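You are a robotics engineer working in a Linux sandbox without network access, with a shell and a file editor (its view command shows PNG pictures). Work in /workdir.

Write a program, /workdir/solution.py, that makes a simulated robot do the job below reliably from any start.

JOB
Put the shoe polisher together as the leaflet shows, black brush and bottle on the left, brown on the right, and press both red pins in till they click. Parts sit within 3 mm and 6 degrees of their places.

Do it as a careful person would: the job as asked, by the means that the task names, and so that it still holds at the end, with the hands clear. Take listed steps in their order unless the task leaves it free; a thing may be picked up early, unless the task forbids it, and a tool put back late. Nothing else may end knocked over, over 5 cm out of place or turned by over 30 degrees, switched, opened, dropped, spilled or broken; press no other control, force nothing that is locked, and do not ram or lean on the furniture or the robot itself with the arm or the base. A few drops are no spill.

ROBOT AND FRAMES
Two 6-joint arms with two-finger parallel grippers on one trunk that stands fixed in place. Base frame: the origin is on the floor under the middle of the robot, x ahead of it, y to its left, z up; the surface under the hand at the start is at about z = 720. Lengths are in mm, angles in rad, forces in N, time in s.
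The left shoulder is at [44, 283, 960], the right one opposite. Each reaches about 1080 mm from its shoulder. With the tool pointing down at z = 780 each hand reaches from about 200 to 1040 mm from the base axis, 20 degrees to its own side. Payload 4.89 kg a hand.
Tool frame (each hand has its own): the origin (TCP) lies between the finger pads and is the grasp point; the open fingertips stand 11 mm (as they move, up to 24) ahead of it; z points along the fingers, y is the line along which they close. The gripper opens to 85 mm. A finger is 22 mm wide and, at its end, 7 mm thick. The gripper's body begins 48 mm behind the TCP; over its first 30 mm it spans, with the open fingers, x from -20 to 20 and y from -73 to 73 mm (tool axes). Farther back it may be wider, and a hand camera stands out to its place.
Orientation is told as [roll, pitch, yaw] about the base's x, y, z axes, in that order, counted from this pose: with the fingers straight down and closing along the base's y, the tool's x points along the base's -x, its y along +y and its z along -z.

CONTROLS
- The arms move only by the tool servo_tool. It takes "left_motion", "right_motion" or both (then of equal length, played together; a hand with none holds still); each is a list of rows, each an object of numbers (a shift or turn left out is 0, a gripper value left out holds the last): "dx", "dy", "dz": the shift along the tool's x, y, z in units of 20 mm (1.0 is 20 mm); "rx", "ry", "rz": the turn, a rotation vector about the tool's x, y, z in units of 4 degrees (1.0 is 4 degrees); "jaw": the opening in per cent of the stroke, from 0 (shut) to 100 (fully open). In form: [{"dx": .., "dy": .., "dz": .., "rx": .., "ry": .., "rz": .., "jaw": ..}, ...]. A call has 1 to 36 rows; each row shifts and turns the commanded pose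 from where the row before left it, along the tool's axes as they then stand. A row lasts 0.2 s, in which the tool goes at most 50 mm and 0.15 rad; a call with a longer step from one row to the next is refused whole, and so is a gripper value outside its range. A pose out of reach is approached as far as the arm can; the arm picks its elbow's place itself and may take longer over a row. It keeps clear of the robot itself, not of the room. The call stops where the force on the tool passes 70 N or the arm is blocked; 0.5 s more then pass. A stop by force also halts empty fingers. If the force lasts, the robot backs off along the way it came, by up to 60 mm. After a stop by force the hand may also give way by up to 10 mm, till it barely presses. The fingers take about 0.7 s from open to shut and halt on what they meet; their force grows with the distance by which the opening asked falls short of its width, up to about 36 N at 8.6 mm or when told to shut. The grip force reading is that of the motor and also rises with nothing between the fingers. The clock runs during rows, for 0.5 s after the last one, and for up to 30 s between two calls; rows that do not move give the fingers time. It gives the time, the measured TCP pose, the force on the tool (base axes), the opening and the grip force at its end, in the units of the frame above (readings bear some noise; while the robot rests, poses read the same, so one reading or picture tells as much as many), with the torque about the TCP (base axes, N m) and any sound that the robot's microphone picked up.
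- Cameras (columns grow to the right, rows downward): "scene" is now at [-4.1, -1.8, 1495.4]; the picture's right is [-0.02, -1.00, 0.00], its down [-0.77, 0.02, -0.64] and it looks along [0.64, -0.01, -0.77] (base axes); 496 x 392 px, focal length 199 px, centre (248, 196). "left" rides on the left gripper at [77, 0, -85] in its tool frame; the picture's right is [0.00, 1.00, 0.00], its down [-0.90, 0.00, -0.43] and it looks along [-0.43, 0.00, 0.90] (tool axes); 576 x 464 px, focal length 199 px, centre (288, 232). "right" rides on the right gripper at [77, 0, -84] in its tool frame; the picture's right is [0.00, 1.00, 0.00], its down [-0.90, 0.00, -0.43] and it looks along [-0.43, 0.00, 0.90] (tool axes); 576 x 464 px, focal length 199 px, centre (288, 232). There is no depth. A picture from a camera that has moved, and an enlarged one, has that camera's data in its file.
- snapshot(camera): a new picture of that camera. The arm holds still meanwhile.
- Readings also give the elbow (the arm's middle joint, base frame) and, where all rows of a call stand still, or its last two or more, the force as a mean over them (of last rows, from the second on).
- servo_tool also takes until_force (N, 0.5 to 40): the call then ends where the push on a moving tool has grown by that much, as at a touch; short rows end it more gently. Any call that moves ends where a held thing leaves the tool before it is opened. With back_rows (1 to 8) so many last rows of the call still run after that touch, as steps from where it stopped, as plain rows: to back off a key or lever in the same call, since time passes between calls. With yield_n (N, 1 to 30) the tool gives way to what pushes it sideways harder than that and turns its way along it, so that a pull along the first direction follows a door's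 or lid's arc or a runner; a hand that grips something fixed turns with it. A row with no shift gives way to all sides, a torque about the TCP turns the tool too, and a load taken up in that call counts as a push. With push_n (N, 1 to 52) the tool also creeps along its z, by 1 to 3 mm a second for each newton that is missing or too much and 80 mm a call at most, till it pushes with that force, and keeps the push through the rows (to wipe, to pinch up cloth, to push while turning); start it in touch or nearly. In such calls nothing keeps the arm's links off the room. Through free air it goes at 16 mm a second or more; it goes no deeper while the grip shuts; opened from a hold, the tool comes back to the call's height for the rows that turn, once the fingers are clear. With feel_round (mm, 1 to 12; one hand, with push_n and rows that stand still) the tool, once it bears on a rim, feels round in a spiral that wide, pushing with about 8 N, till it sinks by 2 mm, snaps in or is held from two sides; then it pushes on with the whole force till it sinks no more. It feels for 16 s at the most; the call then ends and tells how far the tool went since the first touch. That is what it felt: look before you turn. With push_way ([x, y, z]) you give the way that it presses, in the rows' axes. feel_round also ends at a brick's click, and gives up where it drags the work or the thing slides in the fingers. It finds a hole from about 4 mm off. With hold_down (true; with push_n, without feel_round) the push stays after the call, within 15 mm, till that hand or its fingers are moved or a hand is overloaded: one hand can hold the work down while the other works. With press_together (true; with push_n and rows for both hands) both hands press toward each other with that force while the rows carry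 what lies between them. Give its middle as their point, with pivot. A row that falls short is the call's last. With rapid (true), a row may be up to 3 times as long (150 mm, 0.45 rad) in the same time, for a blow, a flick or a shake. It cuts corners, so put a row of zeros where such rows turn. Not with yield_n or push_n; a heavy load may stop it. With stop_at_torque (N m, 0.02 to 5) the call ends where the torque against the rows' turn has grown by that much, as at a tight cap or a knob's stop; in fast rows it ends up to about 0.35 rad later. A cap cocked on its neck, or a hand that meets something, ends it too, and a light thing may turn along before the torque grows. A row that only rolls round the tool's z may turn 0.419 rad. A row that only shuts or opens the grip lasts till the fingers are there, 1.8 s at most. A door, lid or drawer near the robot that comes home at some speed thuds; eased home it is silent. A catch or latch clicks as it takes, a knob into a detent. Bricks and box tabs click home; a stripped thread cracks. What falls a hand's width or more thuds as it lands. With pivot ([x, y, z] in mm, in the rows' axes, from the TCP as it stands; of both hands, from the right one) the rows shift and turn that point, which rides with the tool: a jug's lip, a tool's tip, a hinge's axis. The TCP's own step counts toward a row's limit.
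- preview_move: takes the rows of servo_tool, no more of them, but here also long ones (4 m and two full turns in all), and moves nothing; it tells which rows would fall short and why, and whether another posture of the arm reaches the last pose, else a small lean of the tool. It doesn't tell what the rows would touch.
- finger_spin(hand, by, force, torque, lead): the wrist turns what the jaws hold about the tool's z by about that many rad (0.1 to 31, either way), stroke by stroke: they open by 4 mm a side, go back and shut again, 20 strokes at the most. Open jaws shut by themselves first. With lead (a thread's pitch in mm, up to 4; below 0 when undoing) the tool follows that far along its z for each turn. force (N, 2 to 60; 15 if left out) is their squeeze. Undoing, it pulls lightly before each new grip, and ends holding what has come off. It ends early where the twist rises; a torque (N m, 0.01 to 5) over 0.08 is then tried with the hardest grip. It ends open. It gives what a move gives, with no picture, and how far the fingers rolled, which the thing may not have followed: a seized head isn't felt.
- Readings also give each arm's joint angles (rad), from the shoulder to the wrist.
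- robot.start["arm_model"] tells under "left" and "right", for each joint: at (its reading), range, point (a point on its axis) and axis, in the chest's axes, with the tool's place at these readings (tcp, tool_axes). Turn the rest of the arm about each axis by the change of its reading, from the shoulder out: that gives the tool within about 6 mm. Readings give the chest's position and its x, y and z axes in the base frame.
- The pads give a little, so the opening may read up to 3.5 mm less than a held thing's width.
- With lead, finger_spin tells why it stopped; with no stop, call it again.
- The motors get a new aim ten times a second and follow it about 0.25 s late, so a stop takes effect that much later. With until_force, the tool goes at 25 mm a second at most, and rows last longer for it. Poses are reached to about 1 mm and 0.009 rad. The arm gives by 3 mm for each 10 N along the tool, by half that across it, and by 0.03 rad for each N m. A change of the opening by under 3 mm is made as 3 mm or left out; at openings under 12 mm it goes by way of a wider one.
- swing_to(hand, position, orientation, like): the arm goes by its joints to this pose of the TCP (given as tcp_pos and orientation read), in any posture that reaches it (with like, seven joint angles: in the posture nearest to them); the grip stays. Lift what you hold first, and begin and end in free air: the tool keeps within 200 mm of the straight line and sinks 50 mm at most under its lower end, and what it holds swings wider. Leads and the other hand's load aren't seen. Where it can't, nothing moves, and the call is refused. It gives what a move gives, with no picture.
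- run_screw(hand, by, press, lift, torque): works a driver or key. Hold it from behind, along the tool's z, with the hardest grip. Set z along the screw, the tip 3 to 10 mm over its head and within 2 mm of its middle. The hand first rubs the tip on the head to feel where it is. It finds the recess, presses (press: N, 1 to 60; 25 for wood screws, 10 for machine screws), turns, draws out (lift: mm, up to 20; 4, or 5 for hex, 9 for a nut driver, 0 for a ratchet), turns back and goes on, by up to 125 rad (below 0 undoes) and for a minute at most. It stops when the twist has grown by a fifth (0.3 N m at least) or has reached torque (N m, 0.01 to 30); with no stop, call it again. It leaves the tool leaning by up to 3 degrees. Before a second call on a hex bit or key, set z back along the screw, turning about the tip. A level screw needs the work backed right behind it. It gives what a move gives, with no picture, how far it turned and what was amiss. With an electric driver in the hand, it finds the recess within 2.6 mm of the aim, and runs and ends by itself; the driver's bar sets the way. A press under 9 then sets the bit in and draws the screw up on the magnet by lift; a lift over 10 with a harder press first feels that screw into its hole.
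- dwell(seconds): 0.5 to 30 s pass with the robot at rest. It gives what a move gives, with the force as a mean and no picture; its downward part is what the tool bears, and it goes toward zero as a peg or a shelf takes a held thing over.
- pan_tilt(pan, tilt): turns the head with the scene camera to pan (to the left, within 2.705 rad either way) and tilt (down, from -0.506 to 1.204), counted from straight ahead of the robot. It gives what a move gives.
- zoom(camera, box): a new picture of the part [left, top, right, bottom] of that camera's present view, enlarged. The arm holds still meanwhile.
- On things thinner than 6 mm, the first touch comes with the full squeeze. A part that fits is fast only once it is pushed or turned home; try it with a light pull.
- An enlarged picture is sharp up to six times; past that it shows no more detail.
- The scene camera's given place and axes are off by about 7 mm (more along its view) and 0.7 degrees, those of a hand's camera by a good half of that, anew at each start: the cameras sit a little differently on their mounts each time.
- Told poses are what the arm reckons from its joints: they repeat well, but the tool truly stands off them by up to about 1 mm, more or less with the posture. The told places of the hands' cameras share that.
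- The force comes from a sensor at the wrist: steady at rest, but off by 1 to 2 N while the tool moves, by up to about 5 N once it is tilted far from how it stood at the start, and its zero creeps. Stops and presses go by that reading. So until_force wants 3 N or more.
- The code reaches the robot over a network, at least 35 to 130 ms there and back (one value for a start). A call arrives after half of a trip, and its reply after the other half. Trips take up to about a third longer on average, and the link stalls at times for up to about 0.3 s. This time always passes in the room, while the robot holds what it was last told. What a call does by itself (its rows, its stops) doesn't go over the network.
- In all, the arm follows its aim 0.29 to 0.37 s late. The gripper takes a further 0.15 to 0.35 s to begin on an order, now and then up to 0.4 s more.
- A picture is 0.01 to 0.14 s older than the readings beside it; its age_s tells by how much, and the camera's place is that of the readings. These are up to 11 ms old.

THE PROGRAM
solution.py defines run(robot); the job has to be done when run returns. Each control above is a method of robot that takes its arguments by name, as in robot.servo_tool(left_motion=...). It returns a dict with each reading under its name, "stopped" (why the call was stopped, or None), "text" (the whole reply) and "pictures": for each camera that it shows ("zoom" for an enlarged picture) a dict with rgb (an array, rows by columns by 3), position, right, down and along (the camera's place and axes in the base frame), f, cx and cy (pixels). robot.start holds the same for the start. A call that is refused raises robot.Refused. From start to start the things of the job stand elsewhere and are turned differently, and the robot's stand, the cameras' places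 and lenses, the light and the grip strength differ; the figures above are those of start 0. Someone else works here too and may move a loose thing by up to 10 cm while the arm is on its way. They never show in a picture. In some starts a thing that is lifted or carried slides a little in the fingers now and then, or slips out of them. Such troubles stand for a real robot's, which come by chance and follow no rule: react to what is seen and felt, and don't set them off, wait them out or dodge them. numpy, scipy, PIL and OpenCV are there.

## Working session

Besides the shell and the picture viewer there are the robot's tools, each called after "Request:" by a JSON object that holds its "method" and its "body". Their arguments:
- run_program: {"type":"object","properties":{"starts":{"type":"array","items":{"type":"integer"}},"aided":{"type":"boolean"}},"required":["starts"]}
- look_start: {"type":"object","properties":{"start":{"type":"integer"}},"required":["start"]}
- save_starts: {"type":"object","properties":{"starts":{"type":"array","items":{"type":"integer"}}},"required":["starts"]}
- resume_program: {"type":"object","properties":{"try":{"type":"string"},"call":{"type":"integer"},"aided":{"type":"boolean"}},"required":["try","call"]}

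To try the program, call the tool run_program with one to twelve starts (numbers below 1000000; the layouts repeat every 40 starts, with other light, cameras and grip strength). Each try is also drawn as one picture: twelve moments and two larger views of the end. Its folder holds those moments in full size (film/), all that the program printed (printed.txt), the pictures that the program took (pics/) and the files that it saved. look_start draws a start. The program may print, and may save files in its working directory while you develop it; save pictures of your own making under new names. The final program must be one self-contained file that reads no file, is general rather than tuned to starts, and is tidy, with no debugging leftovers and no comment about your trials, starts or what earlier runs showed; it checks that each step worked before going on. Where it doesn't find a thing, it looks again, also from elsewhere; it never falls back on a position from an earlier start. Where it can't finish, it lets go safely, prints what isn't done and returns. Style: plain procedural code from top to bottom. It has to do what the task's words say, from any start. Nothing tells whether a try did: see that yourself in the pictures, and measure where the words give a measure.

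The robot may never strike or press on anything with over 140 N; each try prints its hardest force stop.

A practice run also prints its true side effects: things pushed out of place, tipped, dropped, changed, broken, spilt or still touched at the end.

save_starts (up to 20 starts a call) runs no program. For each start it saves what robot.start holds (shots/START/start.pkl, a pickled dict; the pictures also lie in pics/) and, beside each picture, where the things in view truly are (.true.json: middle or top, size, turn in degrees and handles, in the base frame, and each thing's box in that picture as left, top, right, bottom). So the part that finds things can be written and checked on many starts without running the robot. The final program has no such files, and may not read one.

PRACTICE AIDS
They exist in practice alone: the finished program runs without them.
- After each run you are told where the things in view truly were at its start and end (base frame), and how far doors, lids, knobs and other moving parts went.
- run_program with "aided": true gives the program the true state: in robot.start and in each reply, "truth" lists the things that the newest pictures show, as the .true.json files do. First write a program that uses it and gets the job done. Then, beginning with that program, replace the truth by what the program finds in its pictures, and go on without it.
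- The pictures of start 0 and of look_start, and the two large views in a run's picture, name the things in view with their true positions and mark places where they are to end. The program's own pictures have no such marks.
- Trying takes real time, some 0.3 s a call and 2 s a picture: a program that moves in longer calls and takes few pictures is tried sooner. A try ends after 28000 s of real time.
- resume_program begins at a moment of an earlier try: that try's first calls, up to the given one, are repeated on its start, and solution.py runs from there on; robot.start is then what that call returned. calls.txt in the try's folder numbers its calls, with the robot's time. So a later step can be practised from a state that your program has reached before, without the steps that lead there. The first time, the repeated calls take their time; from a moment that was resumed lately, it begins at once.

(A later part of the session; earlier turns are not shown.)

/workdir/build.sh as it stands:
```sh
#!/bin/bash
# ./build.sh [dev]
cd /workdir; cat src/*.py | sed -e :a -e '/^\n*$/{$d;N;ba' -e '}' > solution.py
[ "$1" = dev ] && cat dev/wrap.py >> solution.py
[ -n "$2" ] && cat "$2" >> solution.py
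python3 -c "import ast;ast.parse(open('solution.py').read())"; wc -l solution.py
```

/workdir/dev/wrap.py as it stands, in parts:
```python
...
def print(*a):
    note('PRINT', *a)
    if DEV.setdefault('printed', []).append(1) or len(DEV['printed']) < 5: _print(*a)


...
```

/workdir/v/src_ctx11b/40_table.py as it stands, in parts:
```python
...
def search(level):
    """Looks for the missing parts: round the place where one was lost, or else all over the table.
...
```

Request:
{"method": "run_program", "body": {"starts": [68,69,70,71,72,73]}}

```text
start 68: the program ran to its end; ended at 1171 s after 593 calls; force stops 0; side effects: none; picture: runs/049_start68/film.png
truly, at the start (base frame, mm): metal flange middle [685.0, 170.0, 747.0], turned 0.0 degrees; black brush wheel middle [795.0, 215.0, 772.0], turned 0.0 degrees; yellow spacer middle [685.0, 270.0, 742.0], turned 180.0 degrees; felt buff middle [795.0, 282.0, 771.0], turned 0.0 degrees; metal flange middle [685.0, 220.0, 747.0], turned 0.0 degrees; green splash guard middle [876.0, 68.0, 741.0], turned 179.0 degrees; black cream bottle middle [534.0, 99.0, 766.0], turned -170.0 degrees; metal flange middle [685.0, -410.0, 747.0], turned 0.0 degrees; brown brush wheel middle [795.0, -455.0, 772.0], turned 0.0 degrees; yellow spacer middle [685.0, -510.0, 742.0], turned 180.0 degrees; felt buff middle [795.0, -522.0, 771.0], turned 0.0 degrees; metal flange middle [685.0, -460.0, 747.0], turned 0.0 degrees; green splash guard middle [868.0, -206.0, 736.0], turned 154.0 degrees; brown cream bottle middle [575.0, -315.0, 766.0], turned 98.0 degrees; red locking pin middle [644.0, 123.0, 736.0], turned 52.0 degrees; red locking pin middle [640.0, -469.0, 736.0], turned -180.0 degrees
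truly, at the end (base frame, mm): metal flange middle [700.0, -42.0, 795.0], turned 180.0 degrees; black brush wheel middle [700.0, -23.0, 795.0], turned 0.0 degrees; yellow spacer middle [700.0, 0.0, 795.0], turned 0.0 degrees; felt buff middle [700.0, 19.0, 795.0], turned 180.0 degrees; metal flange middle [700.0, 34.0, 795.0], turned 180.0 degrees; green splash guard middle [736.0, -5.0, 803.0], turned -90.0 degrees; black cream bottle middle [700.0, -92.0, 844.0], turned -169.0 degrees; metal flange middle [700.0, -198.0, 795.0], turned 0.0 degrees; brown brush wheel middle [700.0, -217.0, 795.0], turned 0.0 degrees; yellow spacer middle [700.0, -240.0, 795.0], turned 180.0 degrees; felt buff middle [700.0, -259.0, 795.0], turned 180.0 degrees; metal flange middle [700.0, -274.0, 795.0], turned 0.0 degrees; green splash guard middle [736.0, -236.0, 803.0], turned -90.0 degrees; brown cream bottle middle [701.0, -149.0, 844.0], turned 95.0 degrees; red locking pin middle [700.0, 46.0, 799.0], turned 75.0 degrees; red locking pin middle [700.0, -287.0, 799.0], turned -18.0 degrees

start 69: the program ran to its end; ended at 1139 s after 577 calls; force stops 0; side effects: none; picture: runs/049_start69/film.png
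truly, at the start (base frame, mm): metal flange middle [735.0, 370.0, 747.0], turned 0.0 degrees; black brush wheel middle [845.0, 415.0, 772.0], turned 0.0 degrees; yellow spacer middle [735.0, 470.0, 742.0], turned 180.0 degrees; felt buff middle [845.0, 482.0, 771.0], turned 0.0 degrees; metal flange middle [735.0, 420.0, 747.0], turned 0.0 degrees; green splash guard middle [933.0, 207.0, 734.0], turned 30.0 degrees; black cream bottle middle [588.0, 311.0, 766.0], turned 19.0 degrees; metal flange middle [735.0, -210.0, 747.0], turned 0.0 degrees; brown brush wheel middle [845.0, -255.0, 772.0], turned 0.0 degrees; yellow spacer middle [735.0, -310.0, 742.0], turned 180.0 degrees; felt buff middle [845.0, -322.0, 771.0], turned 0.0 degrees; metal flange middle [735.0, -260.0, 747.0], turned 0.0 degrees; green splash guard middle [642.0, -345.0, 731.0], turned -8.0 degrees; brown cream bottle middle [605.0, -106.0, 766.0], turned -83.0 degrees; red locking pin middle [579.0, 418.0, 736.0], turned -93.0 degrees; red locking pin middle [711.0, -171.0, 736.0], turned -33.0 degrees
truly, at the end (base frame, mm): metal flange middle [750.0, 158.0, 795.0], turned 0.0 degrees; black brush wheel middle [750.0, 177.0, 795.0], turned 0.0 degrees; yellow spacer middle [750.0, 200.0, 795.0], turned 0.0 degrees; felt buff middle [750.0, 219.0, 795.0], turned 0.0 degrees; metal flange middle [750.0, 234.0, 795.0], turned 180.0 degrees; green splash guard middle [786.0, 195.0, 803.0], turned -90.0 degrees; black cream bottle middle [750.0, 108.0, 844.0], turned 15.0 degrees; metal flange middle [750.0, 2.0, 795.0], turned 180.0 degrees; brown brush wheel middle [750.0, -17.0, 795.0], turned 0.0 degrees; yellow spacer middle [750.0, -40.0, 795.0], turned 0.0 degrees; felt buff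 middle [750.0, -59.0, 795.0], turned 0.0 degrees; metal flange middle [750.0, -74.0, 795.0], turned 0.0 degrees; green splash guard middle [786.0, -36.0, 803.0], turned -90.0 degrees; brown cream bottle middle [751.0, 51.0, 844.0], turned -89.0 degrees; red locking pin middle [750.0, 246.0, 799.0], turned 103.0 degrees; red locking pin middle [750.0, -87.0, 799.0], turned -104.0 degrees

start 70: the program ran to its end; ended at 1227 s after 595 calls; force stops 0; side effects: none; picture: runs/049_start70/film.png
truly, at the start (base frame, mm): metal flange middle [685.0, 170.0, 747.0], turned 0.0 degrees; black brush wheel middle [795.0, 215.0, 772.0], turned 0.0 degrees; yellow spacer middle [685.0, 270.0, 742.0], turned 180.0 degrees; felt buff middle [795.0, 282.0, 771.0], turned 0.0 degrees; metal flange middle [685.0, 220.0, 747.0], turned 0.0 degrees; green splash guard middle [825.0, -46.0, 744.0], turned -55.0 degrees; black cream bottle middle [535.0, 74.0, 766.0], turned -45.0 degrees; metal flange middle [685.0, -410.0, 747.0], turned 0.0 degrees; brown brush wheel middle [795.0, -455.0, 772.0], turned 0.0 degrees; yellow spacer middle [685.0, -510.0, 742.0], turned 180.0 degrees; felt buff middle [795.0, -522.0, 771.0], turned 0.0 degrees; metal flange middle [685.0, -460.0, 747.0], turned 0.0 degrees; green splash guard middle [858.0, -186.0, 731.0], turned 96.0 degrees; brown cream bottle middle [576.0, -349.0, 766.0], turned -99.0 degrees; red locking pin middle [574.0, 197.0, 736.0], turned -95.0 degrees; red locking pin middle [636.0, -448.0, 736.0], turned -147.0 degrees
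truly, at the end (base frame, mm): metal flange middle [700.0, -42.0, 795.0], turned -180.0 degrees; black brush wheel middle [700.0, -23.0, 795.0], turned -180.0 degrees; yellow spacer middle [700.0, 0.0, 795.0], turned -180.0 degrees; felt buff middle [700.0, 19.0, 795.0], turned -180.0 degrees; metal flange middle [700.0, 34.0, 795.0], turned -180.0 degrees; green splash guard middle [736.0, -236.0, 803.0], turned -90.0 degrees; black cream bottle middle [700.0, -91.0, 844.0], turned -42.0 degrees; metal flange middle [700.0, -198.0, 795.0], turned -180.0 degrees; brown brush wheel middle [700.0, -217.0, 795.0], turned -180.0 degrees; yellow spacer middle [700.0, -240.0, 795.0], turned -180.0 degrees; felt buff middle [700.0, -259.0, 795.0], turned -180.0 degrees; metal flange middle [700.0, -274.0, 795.0], turned 180.0 degrees; green splash guard middle [736.0, -4.0, 803.0], turned -90.0 degrees; brown cream bottle middle [701.0, -149.0, 844.0], turned -97.0 degrees; red locking pin middle [700.0, 46.0, 799.0], turned 45.0 degrees; red locking pin middle [700.0, -287.0, 799.0], turned -105.0 degrees

start 71: the program ran to its end; ended at 1150 s after 565 calls; force stops 0; side effects: none; picture: runs/049_start71/film.png
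truly, at the start (base frame, mm): metal flange middle [785.0, 320.0, 747.0], turned 0.0 degrees; black brush wheel middle [895.0, 365.0, 772.0], turned 0.0 degrees; yellow spacer middle [785.0, 420.0, 742.0], turned 180.0 degrees; felt buff middle [895.0, 432.0, 771.0], turned 1.0 degrees; metal flange middle [785.0, 370.0, 747.0], turned 0.0 degrees; green splash guard middle [979.0, 125.0, 731.0], turned 123.0 degrees; black cream bottle middle [729.0, 360.0, 766.0], turned -24.0 degrees; metal flange middle [785.0, -260.0, 747.0], turned 0.0 degrees; brown brush wheel middle [895.0, -305.0, 772.0], turned 0.0 degrees; yellow spacer middle [785.0, -360.0, 742.0], turned 180.0 degrees; felt buff middle [895.0, -372.0, 771.0], turned 1.0 degrees; metal flange middle [785.0, -310.0, 747.0], turned 0.0 degrees; green splash guard middle [919.0, -213.0, 789.0], turned -90.0 degrees; brown cream bottle middle [676.0, -214.0, 766.0], turned 171.0 degrees; red locking pin middle [663.0, 414.0, 736.0], turned -26.0 degrees; red locking pin middle [672.0, -251.0, 736.0], turned 92.0 degrees
truly, at the end (base frame, mm): metal flange middle [800.0, 108.0, 795.0], turned 180.0 degrees; black brush wheel middle [800.0, 127.0, 795.0], turned 180.0 degrees; yellow spacer middle [800.0, 150.0, 795.0], turned 180.0 degrees; felt buff middle [800.0, 169.0, 795.0], turned 180.0 degrees; metal flange middle [800.0, 184.0, 795.0], turned 0.0 degrees; green splash guard middle [836.0, 146.0, 803.0], turned -90.0 degrees; black cream bottle middle [800.0, 58.0, 844.0], turned -24.0 degrees; metal flange middle [800.0, -48.0, 795.0], turned 180.0 degrees; brown brush wheel middle [800.0, -67.0, 795.0], turned 180.0 degrees; yellow spacer middle [800.0, -90.0, 795.0], turned 0.0 degrees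; felt buff middle [800.0, -109.0, 795.0], turned 0.0 degrees; metal flange middle [800.0, -124.0, 795.0], turned 180.0 degrees; green splash guard middle [836.0, -86.0, 803.0], turned -90.0 degrees; brown cream bottle middle [800.0, 1.0, 844.0], turned 172.0 degrees; red locking pin middle [800.0, 196.0, 799.0], turned 104.0 degrees; red locking pin middle [800.0, -137.0, 799.0], turned -46.0 degrees

start 72: the program ran to its end; ended at 1169 s after 572 calls; force stops 0; side effects: none; picture: runs/049_start72/film.png
truly, at the start (base frame, mm): metal flange middle [685.0, 270.0, 747.0], turned 0.0 degrees; black brush wheel middle [795.0, 315.0, 772.0], turned 0.0 degrees; yellow spacer middle [685.0, 370.0, 742.0], turned 180.0 degrees; felt buff middle [795.0, 382.0, 771.0], turned 0.0 degrees; metal flange middle [685.0, 320.0, 747.0], turned 0.0 degrees; green splash guard middle [838.0, 47.0, 736.0], turned -180.0 degrees; black cream bottle middle [574.0, 224.0, 766.0], turned 10.0 degrees; metal flange middle [685.0, -310.0, 747.0], turned 0.0 degrees; brown brush wheel middle [795.0, -355.0, 772.0], turned 0.0 degrees; yellow spacer middle [685.0, -410.0, 742.0], turned 180.0 degrees; felt buff middle [795.0, -422.0, 771.0], turned 0.0 degrees; metal flange middle [685.0, -360.0, 747.0], turned 0.0 degrees; green splash guard middle [858.0, -240.0, 731.0], turned 53.0 degrees; brown cream bottle middle [583.0, -160.0, 766.0], turned -105.0 degrees; red locking pin middle [539.0, 295.0, 736.0], turned 64.0 degrees; red locking pin middle [573.0, -269.0, 736.0], turned 26.0 degrees
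truly, at the end (base frame, mm): metal flange middle [700.0, 58.0, 795.0], turned 0.0 degrees; black brush wheel middle [700.0, 77.0, 795.0], turned 0.0 degrees; yellow spacer middle [700.0, 100.0, 795.0], turned 180.0 degrees; felt buff middle [700.0, 119.0, 795.0], turned 180.0 degrees; metal flange middle [700.0, 134.0, 795.0], turned 0.0 degrees; green splash guard middle [736.0, 96.0, 803.0], turned -90.0 degrees; black cream bottle middle [701.0, 9.0, 844.0], turned 18.0 degrees; metal flange middle [700.0, -98.0, 795.0], turned 180.0 degrees; brown brush wheel middle [700.0, -117.0, 795.0], turned 180.0 degrees; yellow spacer middle [700.0, -140.0, 795.0], turned 0.0 degrees; felt buff middle [700.0, -159.0, 795.0], turned 180.0 degrees; metal flange middle [700.0, -174.0, 795.0], turned 0.0 degrees; green splash guard middle [736.0, -136.0, 803.0], turned -90.0 degrees; brown cream bottle middle [701.0, -49.0, 844.0], turned -111.0 degrees; red locking pin middle [700.0, 146.0, 799.0], turned 105.0 degrees; red locking pin middle [700.0, -187.0, 799.0], turned -134.0 degrees

start 73: the program ran to its end; ended at 1163 s after 596 calls; force stops 0; side effects: none; picture: runs/049_start73/film.png
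truly, at the start (base frame, mm): metal flange middle [735.0, 270.0, 747.0], turned 0.0 degrees; black brush wheel middle [845.0, 315.0, 772.0], turned 0.0 degrees; yellow spacer middle [735.0, 370.0, 742.0], turned 180.0 degrees; felt buff middle [845.0, 382.0, 771.0], turned -2.0 degrees; metal flange middle [735.0, 320.0, 747.0], turned 0.0 degrees; green splash guard middle [779.0, 208.0, 743.0], turned -54.0 degrees; black cream bottle middle [571.0, 270.0, 766.0], turned 162.0 degrees; metal flange middle [735.0, -310.0, 747.0], turned 0.0 degrees; brown brush wheel middle [845.0, -355.0, 772.0], turned 0.0 degrees; yellow spacer middle [735.0, -410.0, 742.0], turned 180.0 degrees; felt buff middle [845.0, -422.0, 771.0], turned -2.0 degrees; metal flange middle [735.0, -360.0, 747.0], turned 0.0 degrees; green splash guard middle [908.0, -65.0, 731.0], turned 120.0 degrees; brown cream bottle middle [629.0, -206.0, 766.0], turned 76.0 degrees; red locking pin middle [653.0, 458.0, 727.0], turned -82.0 degrees; red locking pin middle [650.0, -324.0, 736.0], turned 180.0 degrees
truly, at the end (base frame, mm): metal flange middle [750.0, 58.0, 795.0], turned -180.0 degrees; black brush wheel middle [750.0, 77.0, 795.0], turned 180.0 degrees; yellow spacer middle [750.0, 100.0, 795.0], turned 0.0 degrees; felt buff middle [750.0, 119.0, 795.0], turned 180.0 degrees; metal flange middle [750.0, 134.0, 795.0], turned 180.0 degrees; green splash guard middle [786.0, 96.0, 803.0], turned -90.0 degrees; black cream bottle middle [750.0, 8.0, 844.0], turned 167.0 degrees; metal flange middle [750.0, -98.0, 795.0], turned 0.0 degrees; brown brush wheel middle [750.0, -117.0, 795.0], turned 180.0 degrees; yellow spacer middle [750.0, -140.0, 795.0], turned 0.0 degrees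; felt buff middle [750.0, -160.0, 795.0], turned 180.0 degrees; metal flange middle [750.0, -175.0, 795.0], turned 180.0 degrees; green splash guard middle [786.0, -136.0, 803.0], turned -90.0 degrees; brown cream bottle middle [750.0, -49.0, 844.0], turned 77.0 degrees; red locking pin middle [750.0, 146.0, 799.0], turned -74.0 degrees; red locking pin middle [750.0, -187.0, 799.0], turned -135.0 degrees
```

```bash
cd /workdir; for s in 68 69 70 71 72 73; do echo $s; cat runs/049_start$s/printed.txt | head -5; done
```

```text
68
69
70
71
72
73
```

View /workdir/runs/049_start70/film.png

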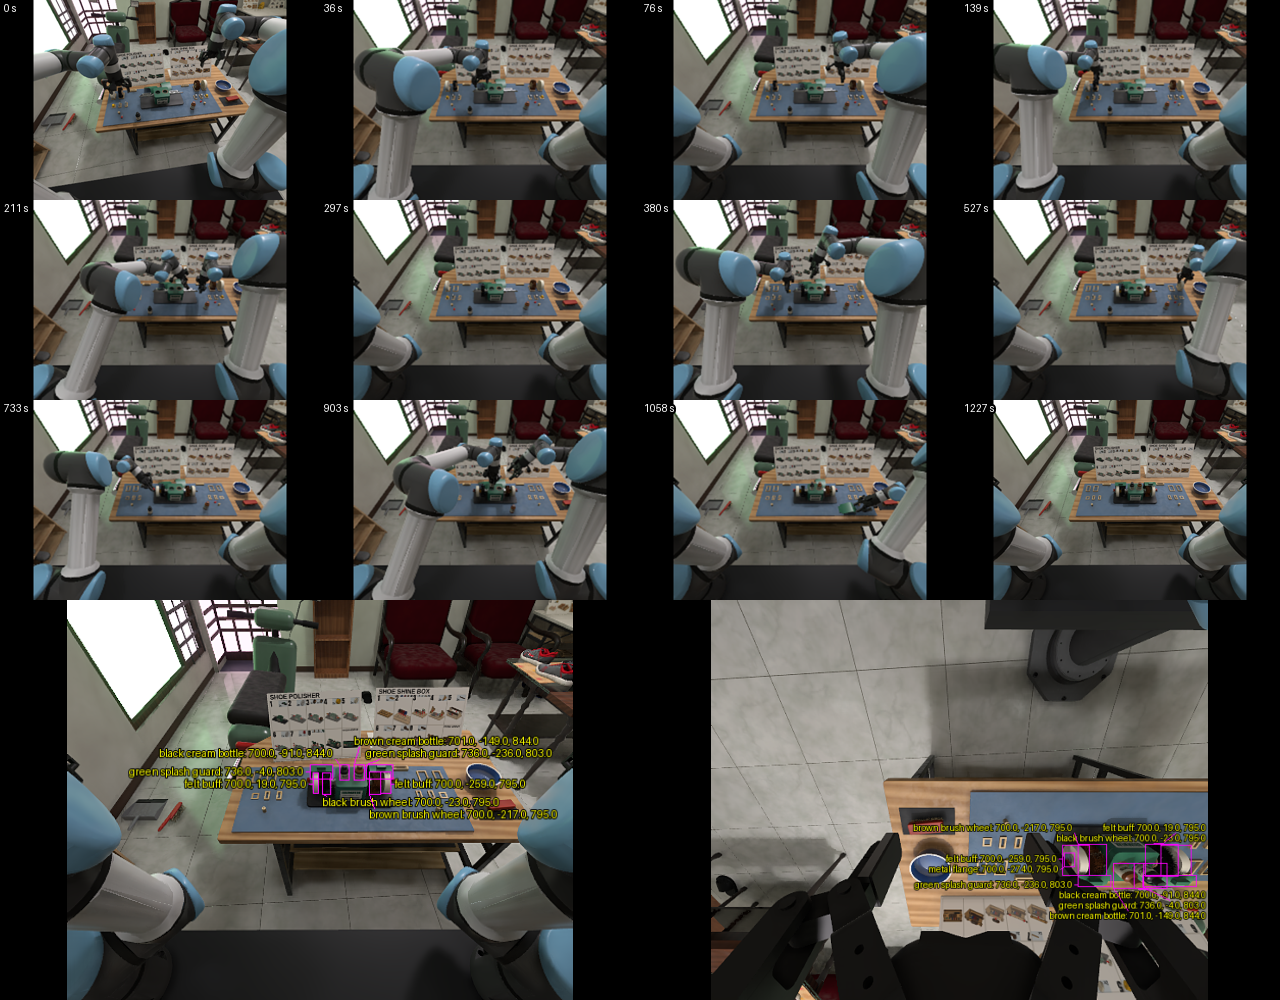

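```bash
cd /workdir && ls runs/049_start70 | head; grep -c . runs/049_start70/calls.txt; for d in runs/03[5-9]*/ runs/040*/ runs/043*/; do [ -f $d/trace.txt ] && python3 - "$d" <<'EOF'
import sys,re
d=sys.argv[1]
for l in open(d+'trace.txt'):
    m=re.search(r"PLAN \d+ \S+ \('([a-z ]+)', array\(\[([^\]]*)\]\)\).* to', array\(\[([^\]]*)\]",l)
    if m:
        a=[float(x) for x in m[2].split(',')]; b=[float(x) for x in m[3].split(',')]
        if a[1]*b[1]<0 and 'bottle' not in m[1]: print(d,m[1],a,b)
EOF
done; ls -d runs/03[5-9]*/ runs/040*/ runs/043*/ | wc -l
```

```text
calls.txt
film
film.png
pics
printed.txt
solution.py
595
runs/035_start91/ flange [-15.3, 340.5, 18.6] [0.0, -78.0, 66.0]
runs/035_start91/ flange [-15.3, -340.5, 18.4] [0.0, 154.0, 66.0]
runs/037_start60/ flange [-74.1, -153.1, 31.5] [0.0, 154.0, 66.0]
runs/037_start63/ guard [-139.9, -237.6, 6.8] [38.0, 116.0, 74.0]
runs/038_start103/ guard [181.3, -40.2, 2.1] [-140.0, 240.0, 7.7]
runs/043_start138/ guard [138.6, 32.0, 10.0] [-140.0, -240.0, 7.7]
runs/043_start138/ guard [-139.6, -241.2, 6.6] [42.8, 115.3, 74.0]
52
```

Request:
{"method": "run_program", "body": {"starts": [34,35,36,37,38,39]}}

```text
start 34: the program ran to its end; ended at 1226 s after 618 calls; force stops 0; side effects: none; picture: runs/050_start34/film.png
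truly, at the start (base frame, mm): metal flange middle [685.0, 270.0, 747.0], turned 0.0 degrees; black brush wheel middle [795.0, 315.0, 772.0], turned 0.0 degrees; yellow spacer middle [685.0, 370.0, 742.0], turned 180.0 degrees; felt buff middle [795.0, 382.0, 771.0], turned 0.0 degrees; metal flange middle [685.0, 320.0, 747.0], turned 0.0 degrees; green splash guard middle [898.0, 96.0, 731.0], turned 19.0 degrees; black cream bottle middle [618.0, 195.0, 766.0], turned 63.0 degrees; metal flange middle [685.0, -310.0, 747.0], turned 0.0 degrees; brown brush wheel middle [795.0, -355.0, 772.0], turned 0.0 degrees; yellow spacer middle [685.0, -410.0, 742.0], turned 180.0 degrees; felt buff middle [795.0, -422.0, 771.0], turned 0.0 degrees; metal flange middle [685.0, -360.0, 747.0], turned 0.0 degrees; green splash guard middle [859.0, -174.0, 731.0], turned 75.0 degrees; brown cream bottle middle [618.0, -288.0, 766.0], turned -152.0 degrees; red locking pin middle [635.0, 376.0, 736.0], turned -52.0 degrees; red locking pin middle [673.0, -458.0, 736.0], turned -149.0 degrees
truly, at the end (base frame, mm): metal flange middle [700.0, 58.0, 795.0], turned -180.0 degrees; black brush wheel middle [700.0, 77.0, 795.0], turned -180.0 degrees; yellow spacer middle [700.0, 100.0, 795.0], turned -180.0 degrees; felt buff middle [700.0, 119.0, 795.0], turned -180.0 degrees; metal flange middle [700.0, 134.0, 795.0], turned 180.0 degrees; green splash guard middle [736.0, 96.0, 803.0], turned -90.0 degrees; black cream bottle middle [701.0, 9.0, 844.0], turned 65.0 degrees; metal flange middle [700.0, -98.0, 795.0], turned -180.0 degrees; brown brush wheel middle [700.0, -117.0, 795.0], turned -180.0 degrees; yellow spacer middle [700.0, -140.0, 795.0], turned -180.0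 degrees; felt buff middle [700.0, -159.0, 795.0], turned -180.0 degrees; metal flange middle [700.0, -174.0, 795.0], turned -180.0 degrees; green splash guard middle [736.0, -136.0, 803.0], turned -90.0 degrees; brown cream bottle middle [701.0, -48.0, 844.0], turned -177.0 degrees; red locking pin middle [700.0, 147.0, 799.0], turned 105.0 degrees; red locking pin middle [700.0, -186.0, 799.0], turned -135.0 degrees

start 35: the program ran to its end; ended at 1456 s after 685 calls; force stops 0; side effects: none; picture: runs/050_start35/film.png
truly, at the start (base frame, mm): metal flange middle [735.0, 320.0, 747.0], turned 0.0 degrees; black brush wheel middle [845.0, 365.0, 772.0], turned 0.0 degrees; yellow spacer middle [735.0, 420.0, 742.0], turned 180.0 degrees; felt buff middle [845.0, 432.0, 771.0], turned -1.0 degrees; metal flange middle [735.0, 370.0, 747.0], turned 0.0 degrees; green splash guard middle [832.0, 253.0, 743.0], turned 2.0 degrees; black cream bottle middle [694.0, 250.0, 766.0], turned 3.0 degrees; metal flange middle [735.0, -260.0, 747.0], turned 0.0 degrees; brown brush wheel middle [845.0, -305.0, 772.0], turned 0.0 degrees; yellow spacer middle [735.0, -360.0, 742.0], turned 180.0 degrees; felt buff middle [845.0, -372.0, 771.0], turned -1.0 degrees; metal flange middle [735.0, -310.0, 747.0], turned 0.0 degrees; green splash guard middle [908.0, -106.0, 731.0], turned 86.0 degrees; brown cream bottle middle [680.0, -199.0, 766.0], turned -48.0 degrees; red locking pin middle [677.0, 414.0, 736.0], turned 14.0 degrees; red locking pin middle [690.0, -336.0, 736.0], turned 60.0 degrees
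truly, at the end (base frame, mm): metal flange middle [750.0, 108.0, 795.0], turned -180.0 degrees; black brush wheel middle [750.0, 127.0, 795.0], turned 180.0 degrees; yellow spacer middle [750.0, 150.0, 795.0], turned 0.0 degrees; felt buff middle [750.0, 169.0, 795.0], turned 0.0 degrees; metal flange middle [750.0, 184.0, 795.0], turned 180.0 degrees; green splash guard middle [786.0, 146.0, 803.0], turned -90.0 degrees; black cream bottle middle [751.0, 59.0, 844.0], turned 6.0 degrees; metal flange middle [750.0, -48.0, 795.0], turned 0.0 degrees; brown brush wheel middle [750.0, -67.0, 795.0], turned 0.0 degrees; yellow spacer middle [750.0, -90.0, 795.0], turned 180.0 degrees; felt buff middle [750.0, -109.0, 795.0], turned 180.0 degrees; metal flange middle [750.0, -124.0, 795.0], turned 180.0 degrees; green splash guard middle [786.0, -86.0, 803.0], turned -90.0 degrees; brown cream bottle middle [751.0, 1.0, 844.0], turned -50.0 degrees; red locking pin middle [750.0, 196.0, 799.0], turned 76.0 degrees; red locking pin middle [750.0, -137.0, 799.0], turned -121.0 degrees

start 36: the program ran to its end; ended at 1612 s after 817 calls; force stops 0; side effects: none; picture: runs/050_start36/film.png
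truly, at the start (base frame, mm): metal flange middle [785.0, 320.0, 747.0], turned 0.0 degrees; black brush wheel middle [895.0, 365.0, 772.0], turned 0.0 degrees; yellow spacer middle [785.0, 420.0, 742.0], turned 180.0 degrees; felt buff middle [895.0, 432.0, 771.0], turned 1.0 degrees; metal flange middle [785.0, 370.0, 747.0], turned 0.0 degrees; green splash guard middle [933.0, 271.0, 731.0], turned 78.0 degrees; black cream bottle middle [666.0, 202.0, 766.0], turned 72.0 degrees; metal flange middle [785.0, -260.0, 747.0], turned 0.0 degrees; brown brush wheel middle [895.0, -305.0, 772.0], turned 0.0 degrees; yellow spacer middle [785.0, -360.0, 742.0], turned 180.0 degrees; felt buff middle [895.0, -372.0, 771.0], turned 1.0 degrees; metal flange middle [785.0, -310.0, 747.0], turned 0.0 degrees; green splash guard middle [878.0, -194.0, 743.0], turned -177.0 degrees; brown cream bottle middle [752.0, -199.0, 766.0], turned 131.0 degrees; red locking pin middle [634.0, 330.0, 736.0], turned -26.0 degrees; red locking pin middle [721.0, -350.0, 736.0], turned 36.0 degrees
truly, at the end (base frame, mm): metal flange middle [800.0, 108.0, 795.0], turned 0.0 degrees; black brush wheel middle [800.0, 127.0, 795.0], turned 0.0 degrees; yellow spacer middle [800.0, 150.0, 795.0], turned 180.0 degrees; felt buff middle [800.0, 169.0, 795.0], turned 179.0 degrees; metal flange middle [800.0, 185.0, 795.0], turned 177.0 degrees; green splash guard middle [836.0, 145.0, 803.0], turned -90.0 degrees; black cream bottle middle [801.0, 59.0, 844.0], turned 78.0 degrees; metal flange middle [800.0, -48.0, 795.0], turned 0.0 degrees; brown brush wheel middle [800.0, -67.0, 795.0], turned 0.0 degrees; yellow spacer middle [800.0, -90.0, 795.0], turned 0.0 degrees; felt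 buff middle [800.0, -109.0, 795.0], turned 0.0 degrees; metal flange middle [800.0, -125.0, 795.0], turned 0.0 degrees; green splash guard middle [836.0, -86.0, 803.0], turned -90.0 degrees; brown cream bottle middle [801.0, 1.0, 844.0], turned 129.0 degrees; red locking pin middle [800.0, 196.0, 799.0], turned 76.0 degrees; red locking pin middle [800.0, -137.0, 799.0], turned -105.0 degrees

start 37: the program ran to its end; ended at 1957 s after 989 calls; force stops 0; side effects: none; picture: runs/050_start37/film.png
truly, at the start (base frame, mm): metal flange middle [785.0, 320.0, 747.0], turned 0.0 degrees; black brush wheel middle [895.0, 365.0, 772.0], turned 0.0 degrees; yellow spacer middle [785.0, 420.0, 742.0], turned 180.0 degrees; felt buff middle [895.0, 432.0, 771.0], turned 1.0 degrees; metal flange middle [785.0, 370.0, 747.0], turned 0.0 degrees; green splash guard middle [972.0, 110.0, 736.0], turned -6.0 degrees; black cream bottle middle [662.0, 329.0, 766.0], turned -154.0 degrees; metal flange middle [785.0, -260.0, 747.0], turned 0.0 degrees; brown brush wheel middle [895.0, -305.0, 772.0], turned -1.0 degrees; yellow spacer middle [785.0, -360.0, 742.0], turned 180.0 degrees; felt buff middle [895.0, -372.0, 771.0], turned 1.0 degrees; metal flange middle [785.0, -310.0, 747.0], turned 0.0 degrees; green splash guard middle [872.0, -218.0, 736.0], turned 10.0 degrees; brown cream bottle middle [675.0, -224.0, 766.0], turned 15.0 degrees; red locking pin middle [767.0, 464.0, 736.0], turned 83.0 degrees; red locking pin middle [701.0, -288.0, 736.0], turned -79.0 degrees
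truly, at the end (base frame, mm): metal flange middle [800.0, 108.0, 795.0], turned -180.0 degrees; black brush wheel middle [800.0, 127.0, 795.0], turned -180.0 degrees; yellow spacer middle [800.0, 150.0, 795.0], turned -180.0 degrees; felt buff middle [800.0, 169.0, 795.0], turned -180.0 degrees; metal flange middle [800.0, 184.0, 795.0], turned 180.0 degrees; green splash guard middle [972.0, 110.0, 736.0], turned -6.0 degrees; black cream bottle middle [800.0, 58.0, 844.0], turned -153.0 degrees; metal flange middle [800.0, -48.0, 795.0], turned 0.0 degrees; brown brush wheel middle [800.0, -67.0, 795.0], turned 0.0 degrees; yellow spacer middle [800.0, -90.0, 795.0], turned 0.0 degrees; felt buff middle [800.0, -109.0, 795.0], turned -180.0 degrees; metal flange middle [800.0, -124.0, 795.0], turned 180.0 degrees; green splash guard middle [836.0, -86.0, 803.0], turned -90.0 degrees; brown cream bottle middle [800.0, 1.0, 844.0], turned 17.0 degrees; red locking pin middle [800.0, 196.0, 799.0], turned 45.0 degrees; red locking pin middle [800.0, -137.0, 799.0], turned -133.0 degrees
Not done: the guard on the left is not fitted.

start 38: the program ran to its end; ended at 1107 s after 552 calls; force stops 0; side effects: none; picture: runs/050_start38/film.png
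truly, at the start (base frame, mm): metal flange middle [785.0, 270.0, 747.0], turned 0.0 degrees; black brush wheel middle [895.0, 315.0, 772.0], turned 0.0 degrees; felt buff middle [895.0, 382.0, 771.0], turned 2.0 degrees; metal flange middle [785.0, 320.0, 747.0], turned 0.0 degrees; green splash guard middle [955.0, 142.0, 731.0], turned 91.0 degrees; black cream bottle middle [630.0, 187.0, 766.0], turned 19.0 degrees; metal flange middle [785.0, -310.0, 747.0], turned 0.0 degrees; brown brush wheel middle [895.0, -355.0, 772.0], turned 0.0 degrees; yellow spacer middle [785.0, -410.0, 742.0], turned 180.0 degrees; felt buff middle [895.0, -422.0, 771.0], turned 2.0 degrees; metal flange middle [785.0, -360.0, 747.0], turned 0.0 degrees; green splash guard middle [919.0, -263.0, 789.0], turned -90.0 degrees; brown cream bottle middle [659.0, -336.0, 766.0], turned -117.0 degrees; red locking pin middle [640.0, 248.0, 736.0], turned 90.0 degrees; red locking pin middle [760.0, -464.0, 736.0], turned 60.0 degrees; shoe polisher middle [800.0, -20.0, 777.0], turned -90.0 degrees
truly, at the end (base frame, mm): metal flange middle [800.0, 58.0, 795.0], turned 0.0 degrees; black brush wheel middle [800.0, 77.0, 795.0], turned 0.0 degrees; felt buff middle [800.0, 119.0, 795.0], turned 0.0 degrees; metal flange middle [800.0, 135.0, 795.0], turned -1.0 degrees; green splash guard middle [836.0, 96.0, 803.0], turned -90.0 degrees; black cream bottle middle [800.0, 8.0, 844.0], turned 17.0 degrees; metal flange middle [800.0, -98.0, 795.0], turned 180.0 degrees; brown brush wheel middle [800.0, -117.0, 795.0], turned 180.0 degrees; yellow spacer middle [800.0, -140.0, 795.0], turned 0.0 degrees; felt buff middle [800.0, -159.0, 795.0], turned 0.0 degrees; metal flange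 middle [800.0, -174.0, 795.0], turned 0.0 degrees; green splash guard middle [836.0, -136.0, 803.0], turned -90.0 degrees; brown cream bottle middle [800.0, -49.0, 844.0], turned -111.0 degrees; red locking pin middle [800.0, 146.0, 799.0], turned 105.0 degrees; red locking pin middle [800.0, -187.0, 799.0], turned -101.0 degrees

start 39: the program ran to its end; ended at 1210 s after 579 calls; force stops 0; side effects: none; picture: runs/050_start39/film.png
truly, at the start (base frame, mm): metal flange middle [785.0, 270.0, 747.0], turned 0.0 degrees; black brush wheel middle [895.0, 315.0, 772.0], turned 0.0 degrees; yellow spacer middle [785.0, 370.0, 742.0], turned 180.0 degrees; felt buff middle [895.0, 382.0, 771.0], turned -1.0 degrees; metal flange middle [785.0, 320.0, 747.0], turned 0.0 degrees; green splash guard middle [677.0, 322.0, 740.0], turned -120.0 degrees; black cream bottle middle [664.0, 203.0, 766.0], turned 37.0 degrees; metal flange middle [785.0, -310.0, 747.0], turned 0.0 degrees; brown brush wheel middle [895.0, -355.0, 772.0], turned 0.0 degrees; yellow spacer middle [785.0, -410.0, 742.0], turned 180.0 degrees; felt buff middle [895.0, -422.0, 771.0], turned -1.0 degrees; metal flange middle [785.0, -360.0, 747.0], turned 0.0 degrees; green splash guard middle [913.0, -262.0, 737.0], turned 180.0 degrees; brown cream bottle middle [698.0, -237.0, 766.0], turned -82.0 degrees; red locking pin middle [717.0, 224.0, 736.0], turned -42.0 degrees; red locking pin middle [741.0, -401.0, 736.0], turned 57.0 degrees
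truly, at the end (base frame, mm): metal flange middle [800.0, 58.0, 795.0], turned 180.0 degrees; black brush wheel middle [800.0, 77.0, 795.0], turned 180.0 degrees; yellow spacer middle [800.0, 100.0, 795.0], turned 180.0 degrees; felt buff middle [800.0, 119.0, 795.0], turned 180.0 degrees; metal flange middle [800.0, 134.0, 795.0], turned 180.0 degrees; green splash guard middle [836.0, 96.0, 803.0], turned -90.0 degrees; black cream bottle middle [801.0, 8.0, 844.0], turned 38.0 degrees; metal flange middle [800.0, -98.0, 795.0], turned 180.0 degrees; brown brush wheel middle [800.0, -117.0, 795.0], turned 180.0 degrees; yellow spacer middle [800.0, -140.0, 795.0], turned 0.0 degrees; felt buff middle [800.0, -159.0, 795.0], turned 2.0 degrees; metal flange middle [800.0, -175.0, 795.0], turned 0.0 degrees; green splash guard middle [836.0, -136.0, 803.0], turned -90.0 degrees; brown cream bottle middle [801.0, -49.0, 844.0], turned -78.0 degrees; red locking pin middle [800.0, 146.0, 799.0], turned 134.0 degrees; red locking pin middle [800.0, -187.0, 799.0], turned -151.0 degrees
The buff slipped out of the fingers.
```

```bash
cd /workdir
./build.sh dev
```

```text
2411 solution.py
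```

Request:
{"method": "run_program", "body": {"starts": [37,36], "aided": true}}

```text
start 37: the program ran to its end; ended at 1974 s after 1000 calls; force stops 0; side effects: none; picture: runs/051_start37/film.png
truly, at the start (base frame, mm): metal flange middle [785.0, 320.0, 747.0], turned 0.0 degrees; black brush wheel middle [895.0, 365.0, 772.0], turned 0.0 degrees; yellow spacer middle [785.0, 420.0, 742.0], turned 180.0 degrees; felt buff middle [895.0, 432.0, 771.0], turned 1.0 degrees; metal flange middle [785.0, 370.0, 747.0], turned 0.0 degrees; green splash guard middle [972.0, 110.0, 736.0], turned -6.0 degrees; black cream bottle middle [662.0, 329.0, 766.0], turned -154.0 degrees; metal flange middle [785.0, -260.0, 747.0], turned 0.0 degrees; brown brush wheel middle [895.0, -305.0, 772.0], turned -1.0 degrees; yellow spacer middle [785.0, -360.0, 742.0], turned 180.0 degrees; felt buff middle [895.0, -372.0, 771.0], turned 1.0 degrees; metal flange middle [785.0, -310.0, 747.0], turned 0.0 degrees; green splash guard middle [872.0, -218.0, 736.0], turned 10.0 degrees; brown cream bottle middle [675.0, -224.0, 766.0], turned 15.0 degrees; red locking pin middle [767.0, 464.0, 736.0], turned 83.0 degrees; red locking pin middle [701.0, -288.0, 736.0], turned -79.0 degrees
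truly, at the end (base frame, mm): metal flange middle [800.0, 108.0, 795.0], turned 0.0 degrees; black brush wheel middle [800.0, 127.0, 795.0], turned -180.0 degrees; yellow spacer middle [800.0, 150.0, 795.0], turned -180.0 degrees; felt buff middle [800.0, 169.0, 795.0], turned -180.0 degrees; metal flange middle [800.0, 184.0, 795.0], turned 0.0 degrees; green splash guard middle [972.0, 110.0, 736.0], turned -6.0 degrees; black cream bottle middle [800.0, 58.0, 844.0], turned -150.0 degrees; metal flange middle [800.0, -48.0, 795.0], turned -180.0 degrees; brown brush wheel middle [800.0, -67.0, 795.0], turned -180.0 degrees; yellow spacer middle [800.0, -90.0, 795.0], turned -180.0 degrees; felt buff middle [800.0, -110.0, 795.0], turned -179.0 degrees; metal flange middle [800.0, -125.0, 795.0], turned 0.0 degrees; green splash guard middle [836.0, -87.0, 803.0], turned -90.0 degrees; brown cream bottle middle [801.0, 1.0, 844.0], turned 3.0 degrees; red locking pin middle [800.0, 196.0, 799.0], turned 46.0 degrees; red locking pin middle [800.0, -137.0, 799.0], turned -133.0 degrees
Not done: the guard on the left is not fitted.

start 36: the program ran to its end; ended at 1215 s after 599 calls; force stops 0; side effects: none; picture: runs/051_start36/film.png
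truly, at the start (base frame, mm): metal flange middle [785.0, 320.0, 747.0], turned 0.0 degrees; black brush wheel middle [895.0, 365.0, 772.0], turned 0.0 degrees; yellow spacer middle [785.0, 420.0, 742.0], turned 180.0 degrees; felt buff middle [895.0, 432.0, 771.0], turned 1.0 degrees; metal flange middle [785.0, 370.0, 747.0], turned 0.0 degrees; green splash guard middle [933.0, 271.0, 731.0], turned 78.0 degrees; black cream bottle middle [666.0, 202.0, 766.0], turned 72.0 degrees; metal flange middle [785.0, -260.0, 747.0], turned 0.0 degrees; brown brush wheel middle [895.0, -305.0, 772.0], turned 0.0 degrees; yellow spacer middle [785.0, -360.0, 742.0], turned 180.0 degrees; felt buff middle [895.0, -372.0, 771.0], turned 1.0 degrees; metal flange middle [785.0, -310.0, 747.0], turned 0.0 degrees; green splash guard middle [878.0, -194.0, 743.0], turned -177.0 degrees; brown cream bottle middle [752.0, -199.0, 766.0], turned 131.0 degrees; red locking pin middle [634.0, 330.0, 736.0], turned -26.0 degrees; red locking pin middle [721.0, -350.0, 736.0], turned 36.0 degrees
truly, at the end (base frame, mm): metal flange middle [800.0, 108.0, 795.0], turned 180.0 degrees; black brush wheel middle [800.0, 127.0, 795.0], turned 180.0 degrees; yellow spacer middle [800.0, 150.0, 795.0], turned 0.0 degrees; felt buff middle [800.0, 169.0, 795.0], turned 180.0 degrees; metal flange middle [800.0, 185.0, 795.0], turned 175.0 degrees; green splash guard middle [836.0, 146.0, 803.0], turned -90.0 degrees; black cream bottle middle [801.0, 59.0, 844.0], turned 76.0 degrees; metal flange middle [800.0, -48.0, 795.0], turned 180.0 degrees; brown brush wheel middle [800.0, -67.0, 795.0], turned 0.0 degrees; yellow spacer middle [800.0, -90.0, 795.0], turned 0.0 degrees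; felt buff middle [800.0, -110.0, 795.0], turned 0.0 degrees; metal flange middle [800.0, -125.0, 795.0], turned 0.0 degrees; green splash guard middle [836.0, -86.0, 803.0], turned -90.0 degrees; brown cream bottle middle [801.0, 1.0, 844.0], turned 129.0 degrees; red locking pin middle [800.0, 196.0, 799.0], turned 119.0 degrees; red locking pin middle [800.0, -137.0, 799.0], turned -109.0 degrees
```

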